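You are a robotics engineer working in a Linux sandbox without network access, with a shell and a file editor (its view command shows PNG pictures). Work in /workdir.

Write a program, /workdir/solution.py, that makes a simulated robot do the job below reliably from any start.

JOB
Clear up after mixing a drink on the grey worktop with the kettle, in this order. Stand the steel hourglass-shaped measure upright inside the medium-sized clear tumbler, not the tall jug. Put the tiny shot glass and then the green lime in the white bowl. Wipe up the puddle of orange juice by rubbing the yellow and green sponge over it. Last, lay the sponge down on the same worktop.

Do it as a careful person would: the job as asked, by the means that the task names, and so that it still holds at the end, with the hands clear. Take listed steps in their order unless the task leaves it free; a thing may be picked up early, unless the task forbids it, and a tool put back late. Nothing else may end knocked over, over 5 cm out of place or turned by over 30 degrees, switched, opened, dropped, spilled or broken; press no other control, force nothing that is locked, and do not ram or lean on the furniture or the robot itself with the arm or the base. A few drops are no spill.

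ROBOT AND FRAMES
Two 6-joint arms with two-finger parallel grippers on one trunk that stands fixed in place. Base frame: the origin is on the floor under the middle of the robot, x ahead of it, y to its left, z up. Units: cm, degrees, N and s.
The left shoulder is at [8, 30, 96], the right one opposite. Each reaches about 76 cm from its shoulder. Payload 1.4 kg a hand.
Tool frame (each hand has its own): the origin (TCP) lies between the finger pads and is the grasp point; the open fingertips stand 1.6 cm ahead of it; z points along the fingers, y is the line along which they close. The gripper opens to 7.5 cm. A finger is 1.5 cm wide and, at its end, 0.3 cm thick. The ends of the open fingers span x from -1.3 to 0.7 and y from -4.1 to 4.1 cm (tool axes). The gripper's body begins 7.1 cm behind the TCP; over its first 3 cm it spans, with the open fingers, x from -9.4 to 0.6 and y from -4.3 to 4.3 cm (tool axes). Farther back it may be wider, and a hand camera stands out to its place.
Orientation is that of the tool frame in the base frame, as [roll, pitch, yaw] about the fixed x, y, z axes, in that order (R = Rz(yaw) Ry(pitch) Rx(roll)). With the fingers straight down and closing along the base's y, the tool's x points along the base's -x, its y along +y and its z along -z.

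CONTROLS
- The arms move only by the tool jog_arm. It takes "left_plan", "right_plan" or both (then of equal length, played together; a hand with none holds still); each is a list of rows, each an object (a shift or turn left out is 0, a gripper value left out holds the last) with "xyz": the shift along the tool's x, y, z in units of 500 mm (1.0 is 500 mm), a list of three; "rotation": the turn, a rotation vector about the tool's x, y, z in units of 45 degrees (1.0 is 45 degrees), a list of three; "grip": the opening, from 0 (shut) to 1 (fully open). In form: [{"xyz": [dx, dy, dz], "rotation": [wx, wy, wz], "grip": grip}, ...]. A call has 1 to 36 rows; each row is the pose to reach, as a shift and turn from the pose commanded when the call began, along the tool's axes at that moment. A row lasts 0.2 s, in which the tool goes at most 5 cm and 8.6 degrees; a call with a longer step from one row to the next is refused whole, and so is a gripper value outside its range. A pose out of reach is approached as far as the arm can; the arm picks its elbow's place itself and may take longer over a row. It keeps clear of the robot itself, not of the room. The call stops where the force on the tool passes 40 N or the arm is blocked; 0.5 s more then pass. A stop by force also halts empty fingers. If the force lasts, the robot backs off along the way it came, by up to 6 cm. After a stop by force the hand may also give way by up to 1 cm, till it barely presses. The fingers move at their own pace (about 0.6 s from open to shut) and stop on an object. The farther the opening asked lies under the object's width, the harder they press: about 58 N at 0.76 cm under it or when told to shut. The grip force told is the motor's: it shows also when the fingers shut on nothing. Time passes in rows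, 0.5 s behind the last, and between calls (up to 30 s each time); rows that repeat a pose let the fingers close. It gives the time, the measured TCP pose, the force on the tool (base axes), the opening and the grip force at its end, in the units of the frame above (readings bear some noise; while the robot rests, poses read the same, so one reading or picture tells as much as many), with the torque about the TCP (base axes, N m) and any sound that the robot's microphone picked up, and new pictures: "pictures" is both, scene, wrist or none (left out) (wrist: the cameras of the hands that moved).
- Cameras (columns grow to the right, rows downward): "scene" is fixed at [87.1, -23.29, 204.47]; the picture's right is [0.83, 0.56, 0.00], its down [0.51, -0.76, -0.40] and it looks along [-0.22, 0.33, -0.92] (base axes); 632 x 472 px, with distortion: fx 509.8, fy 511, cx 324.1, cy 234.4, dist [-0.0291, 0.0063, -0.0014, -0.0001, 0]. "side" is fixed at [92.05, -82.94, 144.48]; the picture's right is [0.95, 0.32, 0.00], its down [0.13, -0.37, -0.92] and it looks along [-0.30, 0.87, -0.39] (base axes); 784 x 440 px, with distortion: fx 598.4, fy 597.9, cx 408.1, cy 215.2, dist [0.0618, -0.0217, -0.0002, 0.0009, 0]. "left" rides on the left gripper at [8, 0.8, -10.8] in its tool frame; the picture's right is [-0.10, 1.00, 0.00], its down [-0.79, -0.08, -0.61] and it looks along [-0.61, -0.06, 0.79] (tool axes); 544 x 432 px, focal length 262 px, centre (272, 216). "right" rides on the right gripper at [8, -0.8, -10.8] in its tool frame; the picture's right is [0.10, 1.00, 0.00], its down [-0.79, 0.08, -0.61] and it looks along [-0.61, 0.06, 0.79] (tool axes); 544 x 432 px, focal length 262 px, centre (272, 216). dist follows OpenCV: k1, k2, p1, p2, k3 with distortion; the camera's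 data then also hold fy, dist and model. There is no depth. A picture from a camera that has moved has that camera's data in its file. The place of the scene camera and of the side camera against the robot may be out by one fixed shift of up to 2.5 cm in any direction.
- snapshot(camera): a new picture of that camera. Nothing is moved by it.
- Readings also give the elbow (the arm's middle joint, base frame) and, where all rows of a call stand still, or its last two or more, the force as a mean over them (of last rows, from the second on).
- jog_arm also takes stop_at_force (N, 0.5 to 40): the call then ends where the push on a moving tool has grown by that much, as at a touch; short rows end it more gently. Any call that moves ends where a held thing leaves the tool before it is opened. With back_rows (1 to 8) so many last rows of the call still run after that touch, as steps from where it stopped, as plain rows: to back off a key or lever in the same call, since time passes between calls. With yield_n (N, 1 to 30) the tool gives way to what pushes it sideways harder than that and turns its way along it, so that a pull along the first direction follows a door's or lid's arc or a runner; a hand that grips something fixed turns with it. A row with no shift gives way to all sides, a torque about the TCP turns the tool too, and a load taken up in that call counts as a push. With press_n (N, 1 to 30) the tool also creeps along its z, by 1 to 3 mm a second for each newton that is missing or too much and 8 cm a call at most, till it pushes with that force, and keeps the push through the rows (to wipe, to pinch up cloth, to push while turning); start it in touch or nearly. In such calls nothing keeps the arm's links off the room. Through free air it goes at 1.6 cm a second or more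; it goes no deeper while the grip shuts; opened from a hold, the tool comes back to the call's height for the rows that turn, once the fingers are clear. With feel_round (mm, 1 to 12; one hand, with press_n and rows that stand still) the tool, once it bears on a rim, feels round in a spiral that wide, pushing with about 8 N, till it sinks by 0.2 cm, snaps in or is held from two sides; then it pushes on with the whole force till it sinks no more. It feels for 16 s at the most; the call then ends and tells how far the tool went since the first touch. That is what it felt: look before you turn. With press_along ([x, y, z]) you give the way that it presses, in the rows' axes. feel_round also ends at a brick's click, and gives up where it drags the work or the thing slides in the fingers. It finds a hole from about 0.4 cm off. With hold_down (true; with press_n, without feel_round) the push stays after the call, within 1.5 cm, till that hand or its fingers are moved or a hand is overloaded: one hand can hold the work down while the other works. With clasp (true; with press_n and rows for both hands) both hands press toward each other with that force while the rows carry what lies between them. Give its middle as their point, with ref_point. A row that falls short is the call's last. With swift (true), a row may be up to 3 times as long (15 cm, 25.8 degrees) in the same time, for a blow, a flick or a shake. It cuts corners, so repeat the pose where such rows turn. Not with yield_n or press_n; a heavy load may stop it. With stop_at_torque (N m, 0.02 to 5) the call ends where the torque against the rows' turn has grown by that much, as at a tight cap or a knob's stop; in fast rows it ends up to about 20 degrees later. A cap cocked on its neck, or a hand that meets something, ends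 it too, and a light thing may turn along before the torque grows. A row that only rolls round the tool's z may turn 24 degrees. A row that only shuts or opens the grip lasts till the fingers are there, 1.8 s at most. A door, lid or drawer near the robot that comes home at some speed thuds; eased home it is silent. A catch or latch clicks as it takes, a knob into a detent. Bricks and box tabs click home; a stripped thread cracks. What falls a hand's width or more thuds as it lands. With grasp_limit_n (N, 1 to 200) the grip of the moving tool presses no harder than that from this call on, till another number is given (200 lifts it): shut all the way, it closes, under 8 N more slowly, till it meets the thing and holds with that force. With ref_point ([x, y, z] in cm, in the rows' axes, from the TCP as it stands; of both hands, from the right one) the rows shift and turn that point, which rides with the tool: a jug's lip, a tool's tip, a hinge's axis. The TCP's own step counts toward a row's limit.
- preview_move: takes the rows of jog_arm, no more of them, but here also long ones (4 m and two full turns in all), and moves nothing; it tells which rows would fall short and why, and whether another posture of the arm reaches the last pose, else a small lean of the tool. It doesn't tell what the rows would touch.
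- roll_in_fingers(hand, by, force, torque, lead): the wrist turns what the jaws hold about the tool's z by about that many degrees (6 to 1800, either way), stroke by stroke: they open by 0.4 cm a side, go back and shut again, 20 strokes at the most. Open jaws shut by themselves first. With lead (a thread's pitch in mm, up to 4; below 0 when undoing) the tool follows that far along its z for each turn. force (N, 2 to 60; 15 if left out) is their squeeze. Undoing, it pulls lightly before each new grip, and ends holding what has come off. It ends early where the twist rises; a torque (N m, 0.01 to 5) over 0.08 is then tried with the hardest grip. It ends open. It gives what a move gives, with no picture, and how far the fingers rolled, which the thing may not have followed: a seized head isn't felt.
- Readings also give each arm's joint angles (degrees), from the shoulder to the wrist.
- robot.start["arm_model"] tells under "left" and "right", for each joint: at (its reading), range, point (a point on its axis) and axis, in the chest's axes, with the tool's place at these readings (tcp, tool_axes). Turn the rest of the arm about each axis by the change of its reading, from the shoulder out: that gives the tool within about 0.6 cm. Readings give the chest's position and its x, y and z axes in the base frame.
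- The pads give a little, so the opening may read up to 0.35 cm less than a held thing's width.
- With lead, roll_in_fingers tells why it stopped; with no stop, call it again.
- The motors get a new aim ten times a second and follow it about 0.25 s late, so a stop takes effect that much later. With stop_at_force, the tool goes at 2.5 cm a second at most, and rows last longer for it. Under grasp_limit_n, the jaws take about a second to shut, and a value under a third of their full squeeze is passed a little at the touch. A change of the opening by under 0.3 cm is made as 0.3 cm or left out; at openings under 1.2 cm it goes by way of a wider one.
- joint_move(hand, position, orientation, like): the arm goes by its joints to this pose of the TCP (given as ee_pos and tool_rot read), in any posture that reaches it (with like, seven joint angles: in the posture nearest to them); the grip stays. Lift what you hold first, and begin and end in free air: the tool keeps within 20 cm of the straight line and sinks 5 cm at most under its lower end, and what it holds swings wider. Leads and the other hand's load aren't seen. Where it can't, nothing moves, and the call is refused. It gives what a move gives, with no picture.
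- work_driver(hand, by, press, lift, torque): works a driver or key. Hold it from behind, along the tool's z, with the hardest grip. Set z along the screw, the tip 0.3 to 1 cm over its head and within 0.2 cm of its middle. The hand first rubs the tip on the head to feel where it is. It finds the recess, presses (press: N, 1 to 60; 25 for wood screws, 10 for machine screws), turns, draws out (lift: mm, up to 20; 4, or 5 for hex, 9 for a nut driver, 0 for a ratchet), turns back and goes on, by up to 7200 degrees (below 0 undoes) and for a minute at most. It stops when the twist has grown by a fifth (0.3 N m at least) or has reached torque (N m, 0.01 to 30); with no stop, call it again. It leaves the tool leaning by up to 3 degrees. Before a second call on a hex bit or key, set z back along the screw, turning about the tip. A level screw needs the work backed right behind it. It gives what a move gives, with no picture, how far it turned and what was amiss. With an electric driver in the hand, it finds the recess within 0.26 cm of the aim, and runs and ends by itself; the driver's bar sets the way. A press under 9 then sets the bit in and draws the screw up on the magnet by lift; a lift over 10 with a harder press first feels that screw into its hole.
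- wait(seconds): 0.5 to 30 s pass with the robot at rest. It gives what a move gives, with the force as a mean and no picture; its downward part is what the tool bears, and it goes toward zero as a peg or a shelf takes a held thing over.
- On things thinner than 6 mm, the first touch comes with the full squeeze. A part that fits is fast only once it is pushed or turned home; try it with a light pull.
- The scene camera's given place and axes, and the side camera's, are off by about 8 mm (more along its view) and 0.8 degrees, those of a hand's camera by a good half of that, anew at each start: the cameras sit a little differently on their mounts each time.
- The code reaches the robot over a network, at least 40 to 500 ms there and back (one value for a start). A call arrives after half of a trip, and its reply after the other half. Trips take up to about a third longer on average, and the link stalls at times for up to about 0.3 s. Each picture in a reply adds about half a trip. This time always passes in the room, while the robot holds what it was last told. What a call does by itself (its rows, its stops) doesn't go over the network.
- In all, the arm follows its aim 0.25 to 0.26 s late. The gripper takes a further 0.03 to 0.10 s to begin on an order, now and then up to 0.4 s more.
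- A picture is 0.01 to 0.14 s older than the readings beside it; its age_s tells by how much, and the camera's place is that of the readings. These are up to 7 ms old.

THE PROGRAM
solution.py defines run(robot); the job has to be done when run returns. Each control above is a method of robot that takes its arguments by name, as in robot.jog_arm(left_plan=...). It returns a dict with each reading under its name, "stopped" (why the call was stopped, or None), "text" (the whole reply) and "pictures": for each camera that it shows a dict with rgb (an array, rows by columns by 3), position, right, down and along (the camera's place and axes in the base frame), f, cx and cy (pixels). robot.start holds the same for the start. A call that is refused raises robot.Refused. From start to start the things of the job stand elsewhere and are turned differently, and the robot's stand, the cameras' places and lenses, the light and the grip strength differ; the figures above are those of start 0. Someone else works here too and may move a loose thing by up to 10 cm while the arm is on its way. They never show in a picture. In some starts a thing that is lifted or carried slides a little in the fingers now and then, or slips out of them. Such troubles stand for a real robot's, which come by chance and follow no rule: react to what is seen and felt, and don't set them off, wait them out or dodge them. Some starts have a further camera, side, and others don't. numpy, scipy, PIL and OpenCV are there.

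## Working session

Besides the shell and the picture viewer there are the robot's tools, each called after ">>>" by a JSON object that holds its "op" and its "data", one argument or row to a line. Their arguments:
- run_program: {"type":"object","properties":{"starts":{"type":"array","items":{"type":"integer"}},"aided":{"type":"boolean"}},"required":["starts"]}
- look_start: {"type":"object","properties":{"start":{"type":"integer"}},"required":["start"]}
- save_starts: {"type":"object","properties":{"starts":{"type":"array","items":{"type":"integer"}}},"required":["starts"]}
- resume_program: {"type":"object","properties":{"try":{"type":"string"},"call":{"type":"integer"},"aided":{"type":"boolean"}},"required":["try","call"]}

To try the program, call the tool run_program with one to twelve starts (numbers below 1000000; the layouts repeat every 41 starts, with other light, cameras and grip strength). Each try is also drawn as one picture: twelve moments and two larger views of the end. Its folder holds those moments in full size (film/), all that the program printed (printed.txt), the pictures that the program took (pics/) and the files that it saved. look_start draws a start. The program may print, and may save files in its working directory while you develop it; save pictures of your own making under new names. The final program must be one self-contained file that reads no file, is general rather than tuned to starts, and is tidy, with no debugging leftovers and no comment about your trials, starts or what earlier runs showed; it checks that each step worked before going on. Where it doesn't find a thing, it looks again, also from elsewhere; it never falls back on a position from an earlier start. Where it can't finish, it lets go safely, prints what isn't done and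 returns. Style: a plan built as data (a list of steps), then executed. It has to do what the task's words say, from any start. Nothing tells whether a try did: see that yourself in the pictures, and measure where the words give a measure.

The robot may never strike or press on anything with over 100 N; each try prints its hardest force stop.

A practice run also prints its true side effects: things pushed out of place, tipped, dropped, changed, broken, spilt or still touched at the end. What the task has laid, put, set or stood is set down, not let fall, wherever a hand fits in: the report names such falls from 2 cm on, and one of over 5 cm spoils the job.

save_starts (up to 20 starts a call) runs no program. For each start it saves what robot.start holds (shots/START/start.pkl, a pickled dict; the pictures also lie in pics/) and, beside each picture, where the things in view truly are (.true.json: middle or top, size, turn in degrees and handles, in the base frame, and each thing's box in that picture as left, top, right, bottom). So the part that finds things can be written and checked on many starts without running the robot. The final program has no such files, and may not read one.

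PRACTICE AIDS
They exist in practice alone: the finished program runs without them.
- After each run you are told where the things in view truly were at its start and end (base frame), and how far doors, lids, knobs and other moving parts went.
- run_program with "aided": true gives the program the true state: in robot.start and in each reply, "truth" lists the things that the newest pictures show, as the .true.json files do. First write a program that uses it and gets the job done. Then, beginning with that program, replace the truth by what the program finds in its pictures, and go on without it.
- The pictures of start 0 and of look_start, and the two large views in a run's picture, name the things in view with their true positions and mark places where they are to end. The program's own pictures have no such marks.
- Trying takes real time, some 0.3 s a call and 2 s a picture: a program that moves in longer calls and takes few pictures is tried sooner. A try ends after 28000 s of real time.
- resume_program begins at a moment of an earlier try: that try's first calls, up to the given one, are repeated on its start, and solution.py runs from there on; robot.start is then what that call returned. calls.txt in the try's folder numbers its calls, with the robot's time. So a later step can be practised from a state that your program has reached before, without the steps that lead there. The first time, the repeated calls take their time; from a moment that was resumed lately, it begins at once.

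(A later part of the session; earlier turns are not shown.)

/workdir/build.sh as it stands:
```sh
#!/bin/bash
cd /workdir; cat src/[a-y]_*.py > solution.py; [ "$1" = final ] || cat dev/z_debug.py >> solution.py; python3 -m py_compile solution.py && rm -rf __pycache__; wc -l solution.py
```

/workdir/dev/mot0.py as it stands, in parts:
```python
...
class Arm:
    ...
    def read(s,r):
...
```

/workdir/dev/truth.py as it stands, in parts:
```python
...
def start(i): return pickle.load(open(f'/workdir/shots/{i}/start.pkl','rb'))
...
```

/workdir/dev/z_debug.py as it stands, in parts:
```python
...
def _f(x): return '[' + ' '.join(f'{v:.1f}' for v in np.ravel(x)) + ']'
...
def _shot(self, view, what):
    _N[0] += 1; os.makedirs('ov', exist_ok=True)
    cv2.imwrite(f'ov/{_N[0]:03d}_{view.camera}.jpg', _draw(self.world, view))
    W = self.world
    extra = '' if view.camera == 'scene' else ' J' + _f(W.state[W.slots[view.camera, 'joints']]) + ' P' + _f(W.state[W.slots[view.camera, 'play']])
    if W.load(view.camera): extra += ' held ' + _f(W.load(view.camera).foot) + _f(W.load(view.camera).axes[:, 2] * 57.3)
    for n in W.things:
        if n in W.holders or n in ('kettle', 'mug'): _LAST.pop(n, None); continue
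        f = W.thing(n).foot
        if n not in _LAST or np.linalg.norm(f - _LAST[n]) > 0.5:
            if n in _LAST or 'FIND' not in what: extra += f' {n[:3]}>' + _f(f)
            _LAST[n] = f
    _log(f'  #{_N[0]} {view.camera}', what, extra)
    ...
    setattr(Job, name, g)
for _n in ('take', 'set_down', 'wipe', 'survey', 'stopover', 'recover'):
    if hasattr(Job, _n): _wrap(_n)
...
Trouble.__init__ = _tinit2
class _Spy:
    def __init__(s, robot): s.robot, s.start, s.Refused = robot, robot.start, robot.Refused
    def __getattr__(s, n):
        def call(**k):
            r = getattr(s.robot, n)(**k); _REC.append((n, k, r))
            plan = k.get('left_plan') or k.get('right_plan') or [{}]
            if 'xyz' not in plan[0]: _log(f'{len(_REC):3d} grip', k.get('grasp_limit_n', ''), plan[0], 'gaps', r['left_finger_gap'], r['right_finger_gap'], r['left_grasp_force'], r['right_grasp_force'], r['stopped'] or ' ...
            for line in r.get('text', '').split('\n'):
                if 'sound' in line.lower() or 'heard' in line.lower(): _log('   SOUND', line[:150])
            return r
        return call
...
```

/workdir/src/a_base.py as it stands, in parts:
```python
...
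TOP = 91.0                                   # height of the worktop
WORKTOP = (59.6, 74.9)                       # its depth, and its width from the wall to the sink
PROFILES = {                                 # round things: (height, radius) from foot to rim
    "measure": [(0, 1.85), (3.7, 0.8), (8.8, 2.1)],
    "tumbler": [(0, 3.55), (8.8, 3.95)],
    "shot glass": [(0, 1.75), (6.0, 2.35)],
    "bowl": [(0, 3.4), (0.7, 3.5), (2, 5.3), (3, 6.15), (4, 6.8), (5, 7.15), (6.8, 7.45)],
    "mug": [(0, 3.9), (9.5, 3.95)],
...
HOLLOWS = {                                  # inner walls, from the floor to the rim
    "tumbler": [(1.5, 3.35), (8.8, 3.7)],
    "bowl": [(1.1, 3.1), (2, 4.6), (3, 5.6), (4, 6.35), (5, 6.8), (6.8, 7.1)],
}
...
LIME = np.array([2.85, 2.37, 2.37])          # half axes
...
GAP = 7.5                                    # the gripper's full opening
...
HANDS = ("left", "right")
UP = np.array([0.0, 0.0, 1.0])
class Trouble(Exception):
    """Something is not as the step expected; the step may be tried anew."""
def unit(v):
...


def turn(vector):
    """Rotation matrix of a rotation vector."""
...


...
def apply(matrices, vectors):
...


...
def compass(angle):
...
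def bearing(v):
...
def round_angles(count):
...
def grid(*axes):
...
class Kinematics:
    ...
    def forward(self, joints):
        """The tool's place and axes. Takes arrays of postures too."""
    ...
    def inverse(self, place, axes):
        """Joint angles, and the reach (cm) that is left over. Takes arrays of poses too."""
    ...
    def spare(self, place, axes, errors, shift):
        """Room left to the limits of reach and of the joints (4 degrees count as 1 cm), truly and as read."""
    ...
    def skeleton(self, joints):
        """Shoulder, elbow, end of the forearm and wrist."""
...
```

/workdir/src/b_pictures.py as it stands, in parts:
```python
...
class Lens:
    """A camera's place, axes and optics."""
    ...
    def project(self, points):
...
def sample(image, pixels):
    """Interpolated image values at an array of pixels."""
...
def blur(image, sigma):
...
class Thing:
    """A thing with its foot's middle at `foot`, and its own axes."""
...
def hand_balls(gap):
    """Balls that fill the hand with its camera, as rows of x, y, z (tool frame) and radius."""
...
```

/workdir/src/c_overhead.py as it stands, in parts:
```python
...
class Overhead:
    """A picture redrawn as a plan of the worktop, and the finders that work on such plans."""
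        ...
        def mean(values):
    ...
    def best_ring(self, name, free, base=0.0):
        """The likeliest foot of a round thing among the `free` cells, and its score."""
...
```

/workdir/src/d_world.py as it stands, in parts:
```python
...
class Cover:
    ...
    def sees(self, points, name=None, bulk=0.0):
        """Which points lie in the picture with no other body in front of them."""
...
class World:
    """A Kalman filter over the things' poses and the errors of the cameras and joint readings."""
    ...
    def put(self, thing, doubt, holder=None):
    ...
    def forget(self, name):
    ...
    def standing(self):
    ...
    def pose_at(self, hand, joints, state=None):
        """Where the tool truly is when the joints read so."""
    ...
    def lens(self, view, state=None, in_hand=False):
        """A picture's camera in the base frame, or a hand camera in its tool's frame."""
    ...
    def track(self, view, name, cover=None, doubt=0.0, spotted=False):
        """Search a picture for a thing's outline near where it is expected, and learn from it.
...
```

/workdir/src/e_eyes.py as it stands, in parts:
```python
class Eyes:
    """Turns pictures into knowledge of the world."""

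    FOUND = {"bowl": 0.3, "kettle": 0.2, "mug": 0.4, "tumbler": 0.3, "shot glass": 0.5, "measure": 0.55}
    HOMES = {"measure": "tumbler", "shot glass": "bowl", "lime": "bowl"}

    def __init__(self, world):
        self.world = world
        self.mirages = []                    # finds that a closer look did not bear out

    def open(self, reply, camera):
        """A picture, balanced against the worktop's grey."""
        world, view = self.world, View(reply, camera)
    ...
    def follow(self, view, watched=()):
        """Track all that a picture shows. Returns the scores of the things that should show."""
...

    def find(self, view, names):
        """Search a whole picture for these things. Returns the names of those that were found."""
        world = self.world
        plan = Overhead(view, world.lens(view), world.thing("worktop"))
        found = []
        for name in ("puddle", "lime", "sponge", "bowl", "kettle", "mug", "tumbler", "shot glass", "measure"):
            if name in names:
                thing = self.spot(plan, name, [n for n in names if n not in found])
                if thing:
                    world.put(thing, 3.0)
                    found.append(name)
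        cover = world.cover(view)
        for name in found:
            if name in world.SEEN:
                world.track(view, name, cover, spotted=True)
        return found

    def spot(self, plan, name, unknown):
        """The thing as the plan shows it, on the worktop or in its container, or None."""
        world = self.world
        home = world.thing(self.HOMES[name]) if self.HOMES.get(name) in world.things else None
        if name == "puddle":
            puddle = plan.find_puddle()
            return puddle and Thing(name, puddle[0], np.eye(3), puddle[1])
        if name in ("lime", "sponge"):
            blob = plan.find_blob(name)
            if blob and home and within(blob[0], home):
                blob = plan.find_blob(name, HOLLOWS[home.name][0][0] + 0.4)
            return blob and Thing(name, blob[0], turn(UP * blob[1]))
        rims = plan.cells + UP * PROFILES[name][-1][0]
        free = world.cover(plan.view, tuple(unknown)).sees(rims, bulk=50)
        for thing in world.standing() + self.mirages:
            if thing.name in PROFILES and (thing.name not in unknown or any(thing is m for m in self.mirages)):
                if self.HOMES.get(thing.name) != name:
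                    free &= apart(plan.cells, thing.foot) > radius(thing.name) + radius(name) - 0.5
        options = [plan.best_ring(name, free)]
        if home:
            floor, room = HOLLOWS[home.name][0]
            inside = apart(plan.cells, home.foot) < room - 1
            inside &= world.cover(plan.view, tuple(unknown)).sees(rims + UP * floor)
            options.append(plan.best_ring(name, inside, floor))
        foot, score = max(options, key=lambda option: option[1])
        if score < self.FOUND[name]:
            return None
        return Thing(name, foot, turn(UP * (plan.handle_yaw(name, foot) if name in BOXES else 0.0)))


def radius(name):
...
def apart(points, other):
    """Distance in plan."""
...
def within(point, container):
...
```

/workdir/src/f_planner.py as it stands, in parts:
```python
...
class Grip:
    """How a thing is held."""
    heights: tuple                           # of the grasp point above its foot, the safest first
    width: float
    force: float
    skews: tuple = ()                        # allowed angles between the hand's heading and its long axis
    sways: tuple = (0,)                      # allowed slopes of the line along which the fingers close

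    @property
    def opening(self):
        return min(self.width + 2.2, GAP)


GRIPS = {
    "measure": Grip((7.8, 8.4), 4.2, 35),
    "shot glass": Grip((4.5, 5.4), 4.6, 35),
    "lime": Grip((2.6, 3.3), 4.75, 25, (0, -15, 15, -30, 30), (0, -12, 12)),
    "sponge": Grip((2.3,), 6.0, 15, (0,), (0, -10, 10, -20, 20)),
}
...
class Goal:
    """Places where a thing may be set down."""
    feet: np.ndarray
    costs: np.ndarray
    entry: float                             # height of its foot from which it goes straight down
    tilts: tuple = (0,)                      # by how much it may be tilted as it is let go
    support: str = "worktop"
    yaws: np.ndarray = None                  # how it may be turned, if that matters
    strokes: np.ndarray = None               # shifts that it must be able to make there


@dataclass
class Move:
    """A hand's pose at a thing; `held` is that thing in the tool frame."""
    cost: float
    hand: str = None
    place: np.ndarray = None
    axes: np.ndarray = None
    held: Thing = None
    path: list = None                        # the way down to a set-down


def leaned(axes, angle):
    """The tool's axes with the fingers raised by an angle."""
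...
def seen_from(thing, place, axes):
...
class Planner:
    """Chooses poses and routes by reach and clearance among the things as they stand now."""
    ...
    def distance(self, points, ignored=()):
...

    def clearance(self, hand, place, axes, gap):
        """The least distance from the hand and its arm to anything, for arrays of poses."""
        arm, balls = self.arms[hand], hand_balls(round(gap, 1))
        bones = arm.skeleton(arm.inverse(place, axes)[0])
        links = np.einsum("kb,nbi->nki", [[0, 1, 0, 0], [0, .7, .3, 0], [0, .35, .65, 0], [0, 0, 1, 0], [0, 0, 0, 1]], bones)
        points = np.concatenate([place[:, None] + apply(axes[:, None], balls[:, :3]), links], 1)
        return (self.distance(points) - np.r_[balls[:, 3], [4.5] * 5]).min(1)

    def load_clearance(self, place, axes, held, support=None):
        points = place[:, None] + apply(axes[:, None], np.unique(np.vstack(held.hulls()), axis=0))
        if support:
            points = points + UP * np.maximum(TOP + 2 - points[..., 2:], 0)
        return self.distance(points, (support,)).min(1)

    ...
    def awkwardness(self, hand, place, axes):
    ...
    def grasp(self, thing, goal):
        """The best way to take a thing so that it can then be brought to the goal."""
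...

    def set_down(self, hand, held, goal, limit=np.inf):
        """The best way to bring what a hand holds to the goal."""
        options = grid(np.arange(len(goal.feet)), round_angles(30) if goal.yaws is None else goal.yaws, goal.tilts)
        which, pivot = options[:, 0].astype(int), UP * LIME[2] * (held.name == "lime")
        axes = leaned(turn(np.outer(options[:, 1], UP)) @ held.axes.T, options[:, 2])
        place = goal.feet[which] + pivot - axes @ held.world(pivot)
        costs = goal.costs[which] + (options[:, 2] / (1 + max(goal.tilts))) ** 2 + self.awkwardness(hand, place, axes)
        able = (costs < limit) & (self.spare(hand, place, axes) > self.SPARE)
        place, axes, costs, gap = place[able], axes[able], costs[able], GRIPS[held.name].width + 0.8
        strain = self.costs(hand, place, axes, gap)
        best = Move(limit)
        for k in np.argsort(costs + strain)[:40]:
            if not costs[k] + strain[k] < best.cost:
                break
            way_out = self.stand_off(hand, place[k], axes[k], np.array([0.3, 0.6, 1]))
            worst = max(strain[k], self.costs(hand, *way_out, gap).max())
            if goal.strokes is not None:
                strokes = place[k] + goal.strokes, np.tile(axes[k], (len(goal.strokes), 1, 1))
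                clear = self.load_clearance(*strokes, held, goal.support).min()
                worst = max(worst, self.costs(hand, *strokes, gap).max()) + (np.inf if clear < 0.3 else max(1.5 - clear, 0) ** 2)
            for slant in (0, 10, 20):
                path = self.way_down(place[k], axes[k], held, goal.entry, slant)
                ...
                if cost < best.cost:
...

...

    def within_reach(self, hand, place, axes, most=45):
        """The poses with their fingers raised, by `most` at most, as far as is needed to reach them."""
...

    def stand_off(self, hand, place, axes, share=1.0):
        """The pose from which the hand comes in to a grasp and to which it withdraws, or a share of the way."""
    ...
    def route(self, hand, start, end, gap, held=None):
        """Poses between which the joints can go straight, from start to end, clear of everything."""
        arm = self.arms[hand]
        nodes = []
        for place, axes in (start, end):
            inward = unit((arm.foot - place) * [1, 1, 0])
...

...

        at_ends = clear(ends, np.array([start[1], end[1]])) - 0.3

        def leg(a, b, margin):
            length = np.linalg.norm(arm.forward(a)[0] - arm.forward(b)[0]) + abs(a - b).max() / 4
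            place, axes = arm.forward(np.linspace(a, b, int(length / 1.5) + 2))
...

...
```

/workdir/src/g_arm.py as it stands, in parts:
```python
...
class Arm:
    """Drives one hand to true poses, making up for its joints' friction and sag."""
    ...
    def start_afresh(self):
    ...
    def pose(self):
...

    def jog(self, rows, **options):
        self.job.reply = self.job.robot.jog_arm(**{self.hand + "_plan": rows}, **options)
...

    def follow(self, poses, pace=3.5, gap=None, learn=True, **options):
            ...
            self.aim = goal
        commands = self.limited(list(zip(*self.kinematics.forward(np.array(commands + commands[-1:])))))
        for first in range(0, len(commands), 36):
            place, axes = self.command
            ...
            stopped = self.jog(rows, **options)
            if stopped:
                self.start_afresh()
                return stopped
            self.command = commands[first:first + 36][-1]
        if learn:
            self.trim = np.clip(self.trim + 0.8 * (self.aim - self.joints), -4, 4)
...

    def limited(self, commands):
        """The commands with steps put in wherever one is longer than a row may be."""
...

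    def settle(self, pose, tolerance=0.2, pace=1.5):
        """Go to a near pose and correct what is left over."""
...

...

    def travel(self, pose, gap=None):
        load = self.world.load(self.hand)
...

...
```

```bash
cd /workdir && python3 - <<'EOF'
def sub(f, a, b, n=1):
    s = open(f).read(); assert s.count(a) >= 1, (f, a[:60]); open(f, 'w').write(s.replace(a, b) if n == 0 else s.replace(a, b, n))

# ---- eyes
f = 'src/e_eyes.py'
sub(f, '''        self.mirages = []                    # finds that a closer look did not bear out
''', '')
s = open(f).read()
a = s.index('    def find(self'); b = s.index('    def spot(')
s = s[:a] + '''    def find(self, view, names, scores=None):
        """Search a whole picture for these things. Returns the names of those that it shows in new places.

        A known thing is put elsewhere only if its outline fits there better than by its `scores`.
        """
        world = self.world
        plan = Overhead(view, world.lens(view), world.thing("worktop"))
        open_, found = [name for name in self.ORDER if name in names], []
        for name in list(open_):
            thing = self.spot(plan, name, tuple(open_))
            if thing and name in world.things:
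                trial = copy.deepcopy(world)
                trial.put(thing, 3.0)
                score = trial.track(view, name, trial.cover(view, tuple(open_)), spotted=True) or 0
                if apart(thing.foot, world.thing(name).foot) < 1.2 or score < max(scores.get(name, 0), world.SEEN[name]) + 0.08:
                    thing = None
            if thing:
                world.put(thing, 3.0)
                found.append(name)
            open_.remove(name)
        cover = world.cover(view)
        for name in found:
            if name in world.SEEN:
                world.track(view, name, cover, spotted=True)
        return found

    def juice(self, view, cells):
        """Which of these points on the worktop a picture shows, and which of them it shows wet."""
        seen = self.world.cover(view).sees(cells)
        return seen, seen & (sample(blur(view.maps["orange"], 1.0), self.world.lens(view).project(cells)) > 0.3)

''' + s[b:]
a = s.index('        rims = plan.cells'); b = s.index('        foot, score = max(options')
s = s[:a] + '''        contents = tuple(thing for thing, container in self.HOMES.items() if container == name)
        cover, rims = world.cover(plan.view, unknown + contents), plan.cells + UP * PROFILES[name][-1][0]
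        free = cover.sees(rims, bulk=50)
        for thing in world.standing():
            if thing.name in PROFILES and thing.name not in unknown + contents:
                free &= apart(plan.cells, thing.foot) > radius(thing.name) + radius(name) - 0.5
        options = [plan.best_ring(name, free)]
        if home:
            floor, room = HOLLOWS[home.name][0]
            inside = (apart(plan.cells, home.foot) < room - 1) & cover.sees(rims + UP * floor)
            options.append(plan.best_ring(name, inside, floor))
''' + s[b:]
s = s.replace('''    HOMES = {''', '''    ORDER = ("puddle", "lime", "sponge", "bowl", "kettle", "mug", "tumbler", "shot glass", "measure")
    HOMES = {''', 1)
s = s.replace('open_', 'sought')
open(f, 'w').write(s)

# ---- planner
f = 'src/f_planner.py'
sub(f, '''    @property
    def opening(self):
        return min(self.width + 2.2, GAP)
''', '''    give: float = 0.8                        # by how much the fingers may close beyond its width

    @property
    def opening(self):
        return min(self.width + 2.2, GAP)

    def fits(self, gap):
        return self.width - self.give < gap < self.width + 0.9
''')
sub(f, '''Grip((2.6, 3.3), 4.75, 25, (0, -15, 15, -30, 30), (0, -12, 12)),''', '''Grip((2.6, 3.3), 4.75, 25, (0, -15, 15, -30, 30), (0, -12, 12), 1.2),''')
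sub(f, '''Grip((2.3,), 6.0, 15, (0,), (0, -10, 10, -20, 20)),''', '''Grip((2.3,), 6.2, 12, (0,), (0, -10, 10, -20, 20), 4.4),''')
sub(f, '''Grip((7.8, 8.4), 4.2, 35),''', '''Grip((7.8, 8.4), 4.2, 35, give=1.2),''')
sub(f, '''    strokes: np.ndarray = None               # shifts that it must be able to make there
''', '''    strokes: np.ndarray = None               # shifts that it must be able to make there
    sight: np.ndarray = None                 # a line of sight that the arm should leave open
''')
sub(f, '''    path: list = None                        # the way down to a set-down
''', '''    slant: float = 0.0                       # of the load at the start of its way down
''')
s = open(f).read()
a = s.index('    def clearance(self'); b = s.index('    def load_clearance')
s = s[:a] + '''    def balls(self, hand, place, axes, gap):
        """The middles and radii of balls that fill the hand and its arm, for arrays of poses."""
        arm, balls = self.arms[hand], hand_balls(round(gap, 1))
        bones = arm.skeleton(arm.inverse(place, axes)[0])
        links = np.einsum("kb,nbi->nki", [[0, 1, 0, 0], [0, .7, .3, 0], [0, .35, .65, 0], [0, 0, 1, 0], [0, 0, 0, 1]], bones)
        return np.concatenate([place[:, None] + apply(axes[:, None], balls[:, :3]), links], 1), np.r_[balls[:, 3], [4.5] * 5]

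    def clearance(self, hand, place, axes, gap):
        points, radii = self.balls(hand, place, axes, gap)
        return (self.distance(points) - radii).min(1)

    def hiding(self, hand, place, axes, sight):
        """A cost that grows as the arm comes near a line of sight."""
        points, radii = self.balls(hand, place, axes, GAP)
        distances = np.linalg.norm(np.cross(points - sight[0], unit(sight[1] - sight[0])), axis=-1)
        return np.maximum(14 - (distances - radii).min(1), 0)

''' + s[b:]
a = s.index('    def set_down(self'); b = s.index('    def within_reach')
s = s[:a] + '''    def set_down(self, hand, held, goal, limit=np.inf, near=None):
        """The best way to bring what a hand holds to the goal, if possible `near` an earlier choice."""
        options = grid(np.arange(len(goal.feet)), round_angles(30) if goal.yaws is None else goal.yaws, goal.tilts)
        which, pivot = options[:, 0].astype(int), UP * LIME[2] * (held.name == "lime")
        axes = leaned(turn(np.outer(options[:, 1], UP)) @ held.axes.T, options[:, 2])
        place = goal.feet[which] + pivot - axes @ held.world(pivot)
        costs = goal.costs[which] + (options[:, 2] / (1 + max(goal.tilts))) ** 2 + self.awkwardness(hand, place, axes)
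        if near:
            costs += np.linalg.norm(place - near.place, axis=1) / 5 + np.linalg.norm(axes - near.axes, axis=(1, 2))
        able = (costs < limit) & (self.spare(hand, place, axes) > self.SPARE)
        place, axes, costs, gap = place[able], axes[able], costs[able], GRIPS[held.name].width + 0.8
        if goal.sight is not None:
            costs += self.hiding(hand, place + UP * (goal.entry - TOP), axes, goal.sight)
        strain = self.costs(hand, place, axes, gap)
        best = Move(limit)
        for k in np.argsort(costs + strain)[:40]:
            if not costs[k] + strain[k] < best.cost:
                break
            way_out = self.stand_off(hand, place[k], axes[k], np.array([0.3, 0.6, 1]))
            worst = max(strain[k], self.costs(hand, *way_out, gap).max())
            if goal.strokes is not None:
                strokes = place[k] + goal.strokes, np.tile(axes[k], (len(goal.strokes), 1, 1))
                clear = self.load_clearance(*strokes, held, goal.support).min()
                worst = max(worst, self.costs(hand, *strokes, gap).max()) + (np.inf if clear < 0.3 else max(1.5 - clear, 0) ** 2)
            for slant in (0, 10, 20):
                move = Move(0.0, hand, place[k], axes[k], held, slant)
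                move.cost = costs[k] + slant / 15 + max(worst, self.costs(hand, *move.way_down(goal.entry), gap).max())
                best = move if move.cost < best.cost else best
        return best if best.hand else Move(np.inf)

''' + s[b:]
s = s.replace('''    slant: float = 0.0                       # of the load at the start of its way down
''', '''    slant: float = 0.0                       # of the load at the start of its way down

    def way_down(self, entry):
        """Places and axes in which the load sinks from the entry height and comes upright."""
        foot, shares = self.place + self.axes @ self.held.foot, np.linspace(1, 0, 7)
        slanted = leaned(self.axes, self.slant * np.maximum(1.2 * shares - 0.2, 0))
        rise = max(entry - foot[2], 2.0) + 0.035 * self.slant
        return foot + np.outer(rise * shares, UP) - slanted @ self.held.foot, slanted
''')
s = s.replace('''        arm = self.arms[hand]
        nodes = []
''', '''        arm, nodes = self.arms[hand], []
        if self.spare(hand, *end) < 0:
            raise Trouble("a pose is out of reach")
''')
s = s.replace('''        at_ends = clear(ends, np.array([start[1], end[1]])) - 0.3
''', '''        at_ends = clear(ends, np.array([start[1], end[1]])) - 0.3
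        if at_ends[1] < -0.6:
            raise Trouble("there is no room for the hand")
''')
open(f, 'w').write(s)

# ---- arm
f = 'src/g_arm.py'
sub(f, '''        commands = self.limited(list(zip(*self.kinematics.forward(np.array(commands + commands[-1:])))))
''', '''        commands = np.clip(commands + commands[-1:], *self.kinematics.range.T)
        commands[:, 2] = np.maximum(commands[:, 2], self.kinematics.bend + 10)
        commands = self.limited(list(zip(*self.kinematics.forward(commands))))
''')
sub(f, '''        if stopped:
            raise Trouble(f"the {self.hand} arm was stopped: {stopped}")
''', '''        if stopped:
            raise Trouble(f"the {self.hand} arm was stopped: {stopped}")
        if self.world.load(self.hand) and not self.holding:
            raise Trouble(f"the {self.hand} hand has lost its load")
''')
sub(f, '''    def jog(self''', '''    @property
    def holding(self):
        load = self.world.load(self.hand)
        return bool(load) and self.gripping and self.gap > 1.2

    def jog(self''')
sub(f, 'def settle(self, pose, tolerance=0.2, pace=1.5):', 'def settle(self, pose, tolerance=0.25, pace=1.5):')
sub(f, '''    def travel(self''', '''    def withdraw(self):
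        place, axes = self.pose
        self.move([self.stand_off(place, axes, share) for share in (0.2, 0.4, 0.7, 1.0)], 1.2)

    def rise(self, height):
        """Go straight up by so much, raising the fingers where the reach demands it."""
        planner, (place, axes) = Planner(self.world), self.pose
        self.move([planner.within_reach(self.hand, place + UP * z, axes) for z in np.linspace(0, height, 6)[1:]], 1.5)

    def travel(self''')
EOF
cat > src/h_job.py <<'EOF'


# -------------------------------------------------------------------------------------------- goals

def in_tumbler(job):
    tumbler, (floor, _) = job.world.thing("tumbler"), HOLLOWS["tumbler"][0]
    return Goal(tumbler.world([UP * floor]), np.zeros(1), TOP + tumbler.height + 1.8, (0, -4, 4), "tumbler")


def at_side_of_bowl(job):
    """On the bowl's floor, far from the robot, so that there is room for the lime."""
    bowl, angles = job.world.thing("bowl"), round_angles(8)
    feet = bowl.foot + UP * HOLLOWS["bowl"][0][0] + 1.2 * compass(angles)
    return Goal(feet, 0.5 - 0.5 * np.cos(np.radians(angles)), TOP + bowl.height + 2.0, (0, -4, 4), "bowl")


def low_in_bowl(job):
    """Wherever the lime lies in the bowl beside the shot glass; the lower, the better."""
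    bowl, glass = job.world.thing("bowl"), job.world.thing("shot glass")
    columns = bowl.foot + grid(np.arange(-4, 4.1, 0.8), np.arange(-4, 4.1, 0.8), [0])
    middles = columns[apart(columns, bowl.foot) < 4.3, None] + np.outer(np.arange(3.3, 9, 0.1), UP)
    fits = np.minimum(bowl.distance(middles) - 0.1, glass.distance(middles) - 0.3) > LIME[2]
    lowest = np.array([column[fit.argmax()] for column, fit in zip(middles, fits) if fit.any()])
    feet = np.vstack([lowest + UP * (lift - LIME[2]) for lift in (0.0, 0.8, 1.6)])
    costs = 1.5 * (feet[:, 2] - feet[:, 2].min())
    return Goal(feet, costs, TOP + bowl.height + 2.5, (0, -15, 15, -30, 30), "bowl")


def on_puddle(job):
    middle = job.world.thing("puddle").foot if "puddle" in job.world.things else job.wet.mean(0)
    shifts = np.vstack([np.zeros(3), 1.5 * compass(round_angles(6))])
    return Goal(middle + shifts, np.linalg.norm(shifts, axis=1), TOP + 3.0, strokes=2.5 * compass(round_angles(12)))


def free_spots(job, name, near):
    """Bare places in the front part of the worktop, the nearer to a point the better."""
    worktop, room = job.world.thing("worktop"), 7.0 if name == "sponge" else 5.5
    feet = worktop.world(grid(np.arange(room, 20, 3), np.arange(room + 1 - WORKTOP[1], -12, 3), [0]))
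    clear = np.min([apart(feet, job.spill) - 4] + [thing.distance(feet + 3 * UP) for thing in job.world.standing()
                                                   if thing.name not in ("worktop", "puddle", name)], axis=0)
    costs = np.where(clear > room, apart(feet, near) / 12 + np.maximum(room + 3 - clear, 0) / 2, np.inf)
    best = np.argsort(costs)[:min(np.isfinite(costs).sum(), 60)]
    return Goal(feet[best], costs[best], TOP + 3.0)


def on_worktop(job):
    return free_spots(job, "sponge", job.sponge_home)


# ---------------------------------------------------------------------------------------------- job

class Job:
    """The skills that the steps are made of."""

    PARKED = np.array([0, -38, 108, 62, 90, 0.0])
    LOOKOUTS = np.array([[0, -10, 88, 72, 90, 0], [12, 8, 70, 66, 100, 15.0]])      # turret angles from the target
    LOOSE = ("measure", "tumbler", "shot glass", "bowl", "lime", "sponge")

    def __init__(self, robot):
        self.robot, self.reply = robot, robot.start
        self.world = World(robot.start)
        self.eyes = Eyes(self.world)
        self.arms = {hand: Arm(self, hand) for hand in HANDS}
        self.scene = Lens(robot.start["pictures"]["scene"])
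        self.sponge_home = self.spill = self.wet = None

    # ---- looking

    def view(self, camera):
        self.arms[camera if camera in HANDS else "left"].jog(
            [{"xyz": [0, 0, 0]}], pictures="wrist" if camera in HANDS else "scene")
        return self.eyes.open(self.reply, camera)

    def look(self, hand, *watched):
        """Look from a hand, and make sure that the watched things are about where they are thought."""
        scores = self.eyes.follow(self.view(hand), watched)
        if any(scores.get(name, 0) < World.SEEN[name] for name in watched):
            scores = {**{name: score - 0.2 for name, score in self.eyes.follow(self.view("scene")).items()},
                      **{name: score for name, score in scores.items() if score >= World.SEEN[name]}}
        for name in watched:
            if scores.get(name, 0) < World.SEEN[name]:
                raise Trouble(f"the {name} is not where it was")

    def missing(self):
        return [name for name in Eyes.ORDER if name not in self.world.things and (name != "puddle" or self.wet is None)]

    def scan(self, camera):
        """Track what a picture shows, and search it for the things that are missing or seen poorly."""
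        view = self.view(camera)
        scores = self.eyes.follow(view, self.LOOSE)
        doubtful = [name for name in self.LOOSE if scores.get(name, 1) < World.SEEN[name] + 0.15]
        if doubtful or self.missing():
            self.eyes.find(view, doubtful + self.missing(), scores)

    def tour(self, hand):
        """Look over the worktop from a hand's camera. The arm learns its errors by that too."""
        arm = self.arms[hand]
        middle = np.mean([thing.foot for thing in self.world.standing()], axis=0) * [1, 0.5, 1]
        for joints in self.LOOKOUTS + [-arm.kinematics.side * bearing(middle - arm.kinematics.foot), 0, 0, 0, 0, 0]:
            arm.travel(self.world.pose_at(hand, joints))
            self.scan(hand)
        self.park(hand)

    def survey(self):
        """Get the free hands out of the way and see how things stand."""
        free = [hand for hand in HANDS if not self.world.load(hand)]
        self.park(*free)
        self.scan("scene")
        for hand in free if len(free) == 2 else ():
            if self.missing():
                self.tour(hand)

    def find_all(self):
        """Lift both hands clear and find everything."""
        for hand, arm in self.arms.items():
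            if not self.parked(hand):
                arm.rise(max(104 - arm.pose[0][2], 1))
                arm.move([self.world.pose_at(hand, self.PARKED)], gap=GAP)
        self.scan("scene")
        for hand in HANDS:
            self.tour(hand)
        self.spill, self.sponge_home = self.world.thing("puddle").foot, self.world.thing("sponge").foot

    # ---- handling

    def parked(self, hand):
        return np.linalg.norm(self.arms[hand].pose[0] - self.world.pose_at(hand, self.PARKED)[0]) < 4

    def park(self, *hands):
        for hand in hands:
            if not self.parked(hand):
                self.arms[hand].travel(self.world.pose_at(hand, self.PARKED))

    def fetch(self, name, goal):
        """Take a thing in a way that suits the goal, by way of another spot if need be. Returns the arm."""
        if name in self.world.holders:
            arm = self.arms[self.world.holders[name]]
            if Planner(self.world).set_down(arm.hand, self.world.load(arm.hand), goal(self)).hand:
                return arm
            self.put_aside(arm)
        move = Planner(self.world, name).grasp(self.world.thing(name), goal(self))
        if move.cost > 12:
            stopover = self.stopover(name, goal, move.cost)
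            if stopover:
                self.set_down(self.take(name, stopover[0]), lambda job: stopover[1])
                move = Planner(self.world, name).grasp(self.world.thing(name), goal(self))
        if not move.hand:
            raise Trouble(f"the {name} cannot be reached")
        return self.take(name, move)

    def stopover(self, name, goal, limit):
        """A grasp and a spot where a thing can be put down and taken anew for the goal, or None."""
        planner, thing = Planner(self.world, name), self.world.thing(name)
        spots = free_spots(self, name, self.world.thing("worktop").world([8, 0, 0]) * [1, 0, 1])
        best = None
        for foot in spots.feet[:30:3]:
            radials = [bearing(foot - arm.foot) for arm in planner.arms.values()]
            for yaw in radials if GRIPS[name].skews else [0.0]:
                via = Goal(foot[None], np.zeros(1), spots.entry, (0, -15, 15, -30, 30) if name == "lime" else (0,),
                           yaws=yaw + np.add.outer([0, 180], [0, -12, 12]).ravel() if GRIPS[name].skews else None)
                first = planner.grasp(thing, via)
                if first.cost < limit:
                    cost = first.cost + planner.grasp(Thing(name, foot, turn(UP * yaw)), goal(self)).cost
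                    if cost < limit:
                        best, limit = (first, via), cost
            if limit < 10:
                break
        return best

    def take(self, name, move):
        arm, grip = self.arms[move.hand], GRIPS[name]
        self.park(*(hand for hand in HANDS if hand != move.hand))

        def grasp_pose():
            thing = self.world.thing(name)
            axes = thing.axes @ move.held.axes.T
            place = thing.foot - axes @ move.held.foot
            if np.linalg.norm(place - move.place) > 2.0:
                raise Trouble(f"the {name} has been moved")
            return place, axes

        arm.travel(arm.stand_off(move.place, move.axes), grip.opening)
        self.look(move.hand, name)
        arm.settle(arm.stand_off(*grasp_pose(), 0.5), 0.3)
        self.look(move.hand, name)
        arm.settle(grasp_pose())
        held = seen_from(self.world.thing(name), *arm.pose)
        arm.grip(0, grip.force)
        if not grip.fits(arm.gap):
            raise Trouble(f"the fingers did not close on the {name}")
        held.foot[1] -= held.world(UP * grip.heights[0])[1]
        self.world.put(held, 0.3, move.hand)
        arm.withdraw()
        self.look(move.hand)
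        return arm

    def plan_set_down(self, arm, goal, near=None):
        move = Planner(self.world).set_down(arm.hand, self.world.load(arm.hand), goal, near=near)
        if not move.hand:
            raise Trouble(f"the {self.world.load(arm.hand).name} cannot be brought to the {goal.support}")
        return move

    def bring(self, arm, goal):
        """Carry a load down to just above its goal, aiming anew at each look. Returns the move that is left."""
        support, entry, move = goal(self).support, goal(self).entry, None
        watched = [support] * (support != "worktop")
        for _ in range(1 + len(watched)):
            move = self.plan_set_down(arm, goal(self), move)
            arm.travel(next(zip(*move.way_down(entry))))
            self.look(arm.hand, *watched)
        move = self.plan_set_down(arm, goal(self), move)
        path = list(zip(*move.way_down(entry)))
        if np.linalg.norm(path[0][0] - arm.pose[0]) > 2.0:
            arm.travel(path[0])
        arm.move(path[:4], 1.5)
        arm.settle(path[4])
        before = self.world.thing(support).foot
        self.look(arm.hand, *watched)
        held, pivot = self.world.load(arm.hand), UP * LIME[2] * (move.held.name == "lime")
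        target = move.place + move.axes @ move.held.world(pivot) + (self.world.thing(support).foot - before) * len(watched)
        axes = move.axes if pivot.any() else move.axes @ move.held.axes @ held.axes.T
        return Move(move.cost, arm.hand, target - axes @ held.world(pivot), axes, held, move.slant)

    def set_down(self, arm, goal):
        move = self.bring(arm, goal)
        path = list(zip(*move.way_down(goal(self).entry)))
        arm.settle(path[-2])
        arm.move(path[-1:], 0.7, learn=False)
        held, (place, axes) = move.held, arm.pose
        pivot = UP * LIME[2] * (held.name == "lime")
        foot = place + axes @ held.world(pivot) - pivot
        foot[2] = (move.place + move.axes @ held.world(pivot) - pivot)[2]
        self.world.put(Thing(held.name, foot, turn(UP * bearing(axes @ held.axes[:, 0]))), 0.4)
        arm.grip(GAP if held.name == "sponge" else GRIPS[held.name].width + 0.8)
        arm.withdraw()
        self.look(arm.hand)

    def put_aside(self, arm):
        spots = free_spots(self, self.world.load(arm.hand).name, arm.pose[0])
        self.set_down(arm, lambda job: spots)

    def make_way(self, arm, point):
        """Hold a load over a bare spot, where the arm does not hide a point from the overhead camera."""
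        spots = free_spots(self, self.world.load(arm.hand).name, arm.pose[0])
        spots.sight = np.array([point, self.scene.place])
        arm.travel(next(zip(*self.plan_set_down(arm, spots).way_down(spots.entry))))

    # ---- the steps' actions

    def carry(self, name, goal):
        self.set_down(self.fetch(name, goal), goal)

    def wipe(self, name, goal):
        """Rub the sponge round on what is wet, then step aside and see what is left."""
        arm = self.fetch(name, goal)
        move = self.bring(arm, goal)
        strokes = goal(self).strokes
        if self.wet is None:
            self.wet = self.world.thing("puddle").foot[None]
            self.world.forget("puddle")
        arm.settle((move.place, move.axes))
        circle = [(move.place + stroke, move.axes) for stroke in strokes]
        arm.move(circle * 2 + [(move.place, move.axes)], 1.3, learn=False, press_n=6, press_along=(move.axes.T @ -UP).tolist())
        arm.start_afresh()
        arm.rise(4.0)
        self.look(arm.hand)
        self.make_way(arm, self.spill)
        cells = self.spill + grid(np.arange(-9, 9.1, 0.5), np.arange(-9, 9.1, 0.5), [0])
        cells = cells[apart(cells, self.spill) < 9]
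        seen, wet = self.eyes.juice(self.view("scene"), cells)
        self.wet = cells[wet | (~seen & (apart(cells, self.spill) < 2.5))]

    # ---- troubles

    def recover(self, step):
        """Get the hands clear after a trouble, and find out how things stand."""
        for hand, arm in self.arms.items():
            load = self.world.load(hand)
            if load and not arm.holding:
                self.world.forget(load.name)
            if arm.holding:
                place, axes = arm.pose
                foot = place + axes @ load.foot
                inside = [thing.height for thing in self.world.standing()
                          if thing.name in HOLLOWS and apart(foot, thing.foot) < radius(thing.name) + 2]
                arm.rise(max(TOP + max(inside, default=0) + 2.5 - foot[2], 0.5))
                self.make_way(arm, step.goal(self).feet[0])
            elif not self.parked(hand):
                if arm.gripping and arm.gap > 1.2:
                    arm.grip(arm.gap + 1.5)
                arm.withdraw()
        self.survey()

    def perform(self, step):
        """Do a step and check it, with fresh tries after troubles. Returns whether it is done."""
        troubled = False
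        for _ in range(6):
            try:
                if troubled:
                    self.recover(step)
                if not step.done(self, step.thing):
                    step.action(self, step.thing, step.goal)
                    self.survey()
                if step.done(self, step.thing):
                    return True
                troubled = False
            except (Trouble, self.robot.Refused) as trouble:
                print(f"{step.words}: {trouble}")
                troubled = True
        return False

    def give_up(self):
        """Set down whatever is held and draw the hands back."""
        for hand, arm in self.arms.items():
            try:
                if arm.holding:
                    self.put_aside(arm)
                self.park(hand)
            except (Trouble, self.robot.Refused) as trouble:
                print(f"The {hand} hand stays where it is: {trouble}")


# --------------------------------------------------------------------------------------------- plan

def all_found(job, name):
    return job.spill is not None


def is_down(job, name):
    return name in job.world.things and name not in job.world.holders


def is_home(job, name):
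    return is_down(job, name) and within(job.world.thing(name).foot, job.world.thing(Eyes.HOMES[name]))


def is_dry(job, name):
    return job.wet is not None and not len(job.wet)


@dataclass
class Step:
    words: str
    action: callable
    thing: str
    goal: callable
    done: callable


PLAN = [
    Step("find the things", lambda job, name, goal: job.find_all(), None, None, all_found),
    Step("stand the measure in the tumbler", Job.carry, "measure", in_tumbler, is_home),
    Step("put the shot glass in the bowl", Job.carry, "shot glass", at_side_of_bowl, is_home),
    Step("put the lime in the bowl", Job.carry, "lime", low_in_bowl, is_home),
    Step("wipe up the puddle", Job.wipe, "sponge", on_puddle, is_dry),
    Step("lay the sponge on the worktop", Job.carry, "sponge", on_worktop, is_down),
]


def run(robot):
    job = Job(robot)
    for number, step in enumerate(PLAN):
        if not job.perform(step):
            job.give_up()
            print("Not done:", "; ".join(step.words for step in PLAN[number:]))
            return
EOF
sed -i 's/^\(    def __init__(self, start, hand):\)$/\1/' src/a_base.py
head -c 300 src/h_job.py | head -5; tail -3 src/g_arm.py; ./build.sh
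```

```text
# -------------------------------------------------------------------------------------------- goals

def in_tumbler(job):
        self.jog([{"grip": float(np.clip(gap / GAP, 0, 1))}] * 2, **options)


1774 solution.py
```

```bash
cd /workdir && python3 - <<'EOF'
def sub(f, a, b, n=1):
    s = open(f).read(); assert s.count(a) >= 1, (f, a[:60]); open(f, 'w').write(s.replace(a, b) if n == 0 else s.replace(a, b, n))
f='src/h_job.py'
sub(f, '''        doubtful = [name for name in self.LOOSE if scores.get(name, 1) < World.SEEN[name] + 0.15]
''', '''        doubtful = [name for name in self.LOOSE if scores.get(name, 1) < World.SEEN[name] + 0.15]
        if camera == "scene":
            self.doubtful = doubtful
        doubtful = [name for name in doubtful if name in self.doubtful]
''')
sub(f, '''        self.sponge_home = self.spill = self.wet = None
''', '''        self.sponge_home = self.spill = self.wet = None
        self.doubtful = []                   # what the overhead camera has last seen poorly
''')
sub('src/e_eyes.py', 'def find(self, view, names, scores=None):', 'def find(self, view, names, scores):')
s=open(f).read(); open(f,'w').write(s.lstrip('\n'))
s=open('dev/z_debug.py').read()
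s=s.replace("' J' + _f(W.state[W.slots[view.camera, 'joints']]) + ' P' + _f(W.state[W.slots[view.camera, 'play']])", "' J' + _f(W.state[W.slots[view.camera, 'joints']][3:]) + (' P' + _f(W.state[W.slots[view.camera, 'play']]) if abs(W.state[W.slots[view.camera, 'play']]).max() > .45 else '')")
s=s.replace("('take', 'set_down', 'wipe', 'survey', 'stopover', 'recover')", "('take', 'set_down', 'wipe', 'survey', 'stopover', 'recover', 'make_way', 'tour', 'give_up')")
s=s.replace("class _Spy:", '''_juice = Eyes.juice
def _juice2(self, view, cells, *a, **k):
    seen, wet = _juice(self, view, cells, *a, **k); _shot(self, view, f'JUICE seen {seen.mean():.2f} wet {wet.sum()}'); return seen, wet
Eyes.juice = _juice2
class _Spy:''')
open('dev/z_debug.py','w').write(s)
EOF
./build.sh
```

```text
1780 solution.py
```

>>> {"op": "run_program", "data": {
  "starts": [12,2]
}}

```text
start 12: the program ran to its end; ended at 314 s after 132 calls; force stops 0; side effects: none; picture: runs/013_start12/film.png
truly, at the start (base frame, cm): spirit measure middle [46.4, 18.1, 95.4], turned -50.0 degrees; tumbler top [55.7, 19.3, 92.5], turned -94.0 degrees; shot glass middle [62.0, 2.4, 94.0], turned -82.0 degrees; cereal bowl middle [57.9, -14.5, 94.4], turned 79.0 degrees; lime middle [41.3, 8.2, 93.4]; sponge middle [42.8, -21.7, 93.2]; left wet bar worktop top [65.8, 8.1, 91.0], turned -90.0 degrees; mug middle [48.0, 33.0, 95.7], turned -160.0 degrees; whisky tumbler middle [55.7, 19.3, 95.4], turned -94.0 degrees; kettle switch middle [61.3, 25.3, 94.8], turned to 0.0 degrees (shut 0.0, open 14.0); top wet bar drawer middle [59.5, 13.8, 78.7], slid to 0.0 (shut 0.0, open 47.5); kettle base middle [71.0, 30.8, 92.1], turned -90.0 degrees; kettle middle [71.0, 27.7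, 102.4], turned -90.0 degrees; second wet bar drawer middle [59.5, 13.8, 64.1], slid to 0.0 (shut 0.0, open 47.5)
truly, at the end (base frame, cm): spirit measure middle [55.9, 19.2, 96.9], turned -50.0 degrees; tumbler top [55.7, 19.3, 92.5], turned -94.0 degrees; shot glass middle [56.2, -13.9, 94.8], turned -111.0 degrees; cereal bowl middle [57.9, -14.5, 94.4], turned 79.0 degrees; lime middle [60.4, -15.4, 94.5]; sponge middle [44.3, -21.4, 92.6]; left wet bar worktop top [65.8, 8.1, 91.0], turned -90.0 degrees; mug middle [48.0, 33.0, 95.7], turned -160.0 degrees; whisky tumbler middle [55.7, 19.3, 95.4], turned -94.0 degrees; kettle switch middle [61.3, 25.3, 94.8], turned to 0.0 degrees (shut 0.0, open 14.0); kettle lid middle [71.1, 30.5, 112.5], turned to -0.0 degrees (shut 0.0, open 82.0)
truly, parts that move: kettle switch turns from 0 (shut) to 14 (open) degrees: 0 at the start, 0 to 0 on the way, 0 at the end; top wet bar drawer slides from 0 (shut) to 475 (open) mm: 0 at the start, 0 to 0 on the way, 0 at the end; second wet bar drawer slides from 0 (shut) to 475 (open) mm: 0 at the start, 0 to 0 on the way, 0 at the end; kettle lid turns from 0 (shut) to 82 (open) degrees: -0 at the start, -0 to -0 on the way, -0 at the end
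put the shot glass in the bowl: the right arm was stopped: stopped in row 8 (right hand): the arm was blocked; the commanded pose is now the measured one

start 2: the program ran to its end; ended at 271 s after 125 calls; force stops 0; side effects: lime was dropped, not set down; lime was let fall 5 cm into its place; picture: runs/013_start2/film.png
truly, at the start (base frame, cm): spirit measure middle [43.9, 14.8, 95.4], turned 17.0 degrees; tumbler top [54.2, 14.9, 92.5], turned -2.0 degrees; shot glass middle [63.2, 7.2, 94.0], turned -153.0 degrees; cereal bowl middle [59.0, -15.0, 94.4], turned 0.0 degrees; lime middle [51.9, 5.6, 93.4]; sponge middle [40.6, -27.4, 92.6]; left wet bar worktop top [65.8, 8.1, 91.0], turned -90.0 degrees; mug middle [48.0, 33.0, 95.7], turned -160.0 degrees; whisky tumbler middle [54.2, 14.9, 95.4], turned -2.0 degrees; kettle switch middle [61.3, 25.3, 94.8], turned to 0.0 degrees (shut 0.0, open 14.0); top wet bar drawer middle [59.5, 13.8, 78.7], slid to 0.0 (shut 0.0, open 47.5); second wet bar drawer middle [59.5, 13.8, 64.1], slid to 0.0 (shut 0.0, open 47.5); kettle base middle [71.0, 30.8, 92.1], turned -90.0 degrees; kettle middle [71.0, 27.7, 102.4], turned -90.0 degrees
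truly, at the end (base frame, cm): spirit measure middle [53.9, 15.1, 96.9], turned 29.0 degrees; tumbler top [54.2, 14.9, 92.5], turned -2.0 degrees; shot glass middle [60.4, -16.5, 94.9], turned -170.0 degrees; cereal bowl middle [59.0, -15.0, 94.4], turned 0.0 degrees; lime middle [57.2, -13.6, 94.2]; sponge middle [44.2, -21.3, 92.6]; left wet bar worktop top [65.8, 8.1, 91.0], turned -90.0 degrees; mug middle [48.0, 33.0, 95.7], turned -160.0 degrees; whisky tumbler middle [54.2, 14.9, 95.4], turned -2.0 degrees; kettle switch middle [61.3, 25.3, 94.8], turned to 0.0 degrees (shut 0.0, open 14.0); kettle lid middle [71.1, 30.5, 112.5], turned to -0.0 degrees (shut 0.0, open 82.0)
truly, parts that move: kettle switch turns from 0 (shut) to 14 (open) degrees: 0 at the start, 0 to 0 on the way, 0 at the end; top wet bar drawer slides from 0 (shut) to 475 (open) mm: 0 at the start, 0 to 0 on the way, 0 at the end; second wet bar drawer slides from 0 (shut) to 475 (open) mm: 0 at the start, 0 to 0 on the way, 0 at the end; kettle lid turns from 0 (shut) to 82 (open) degrees: -0 at the start, -0 to -0 on the way, -0 at the end
```

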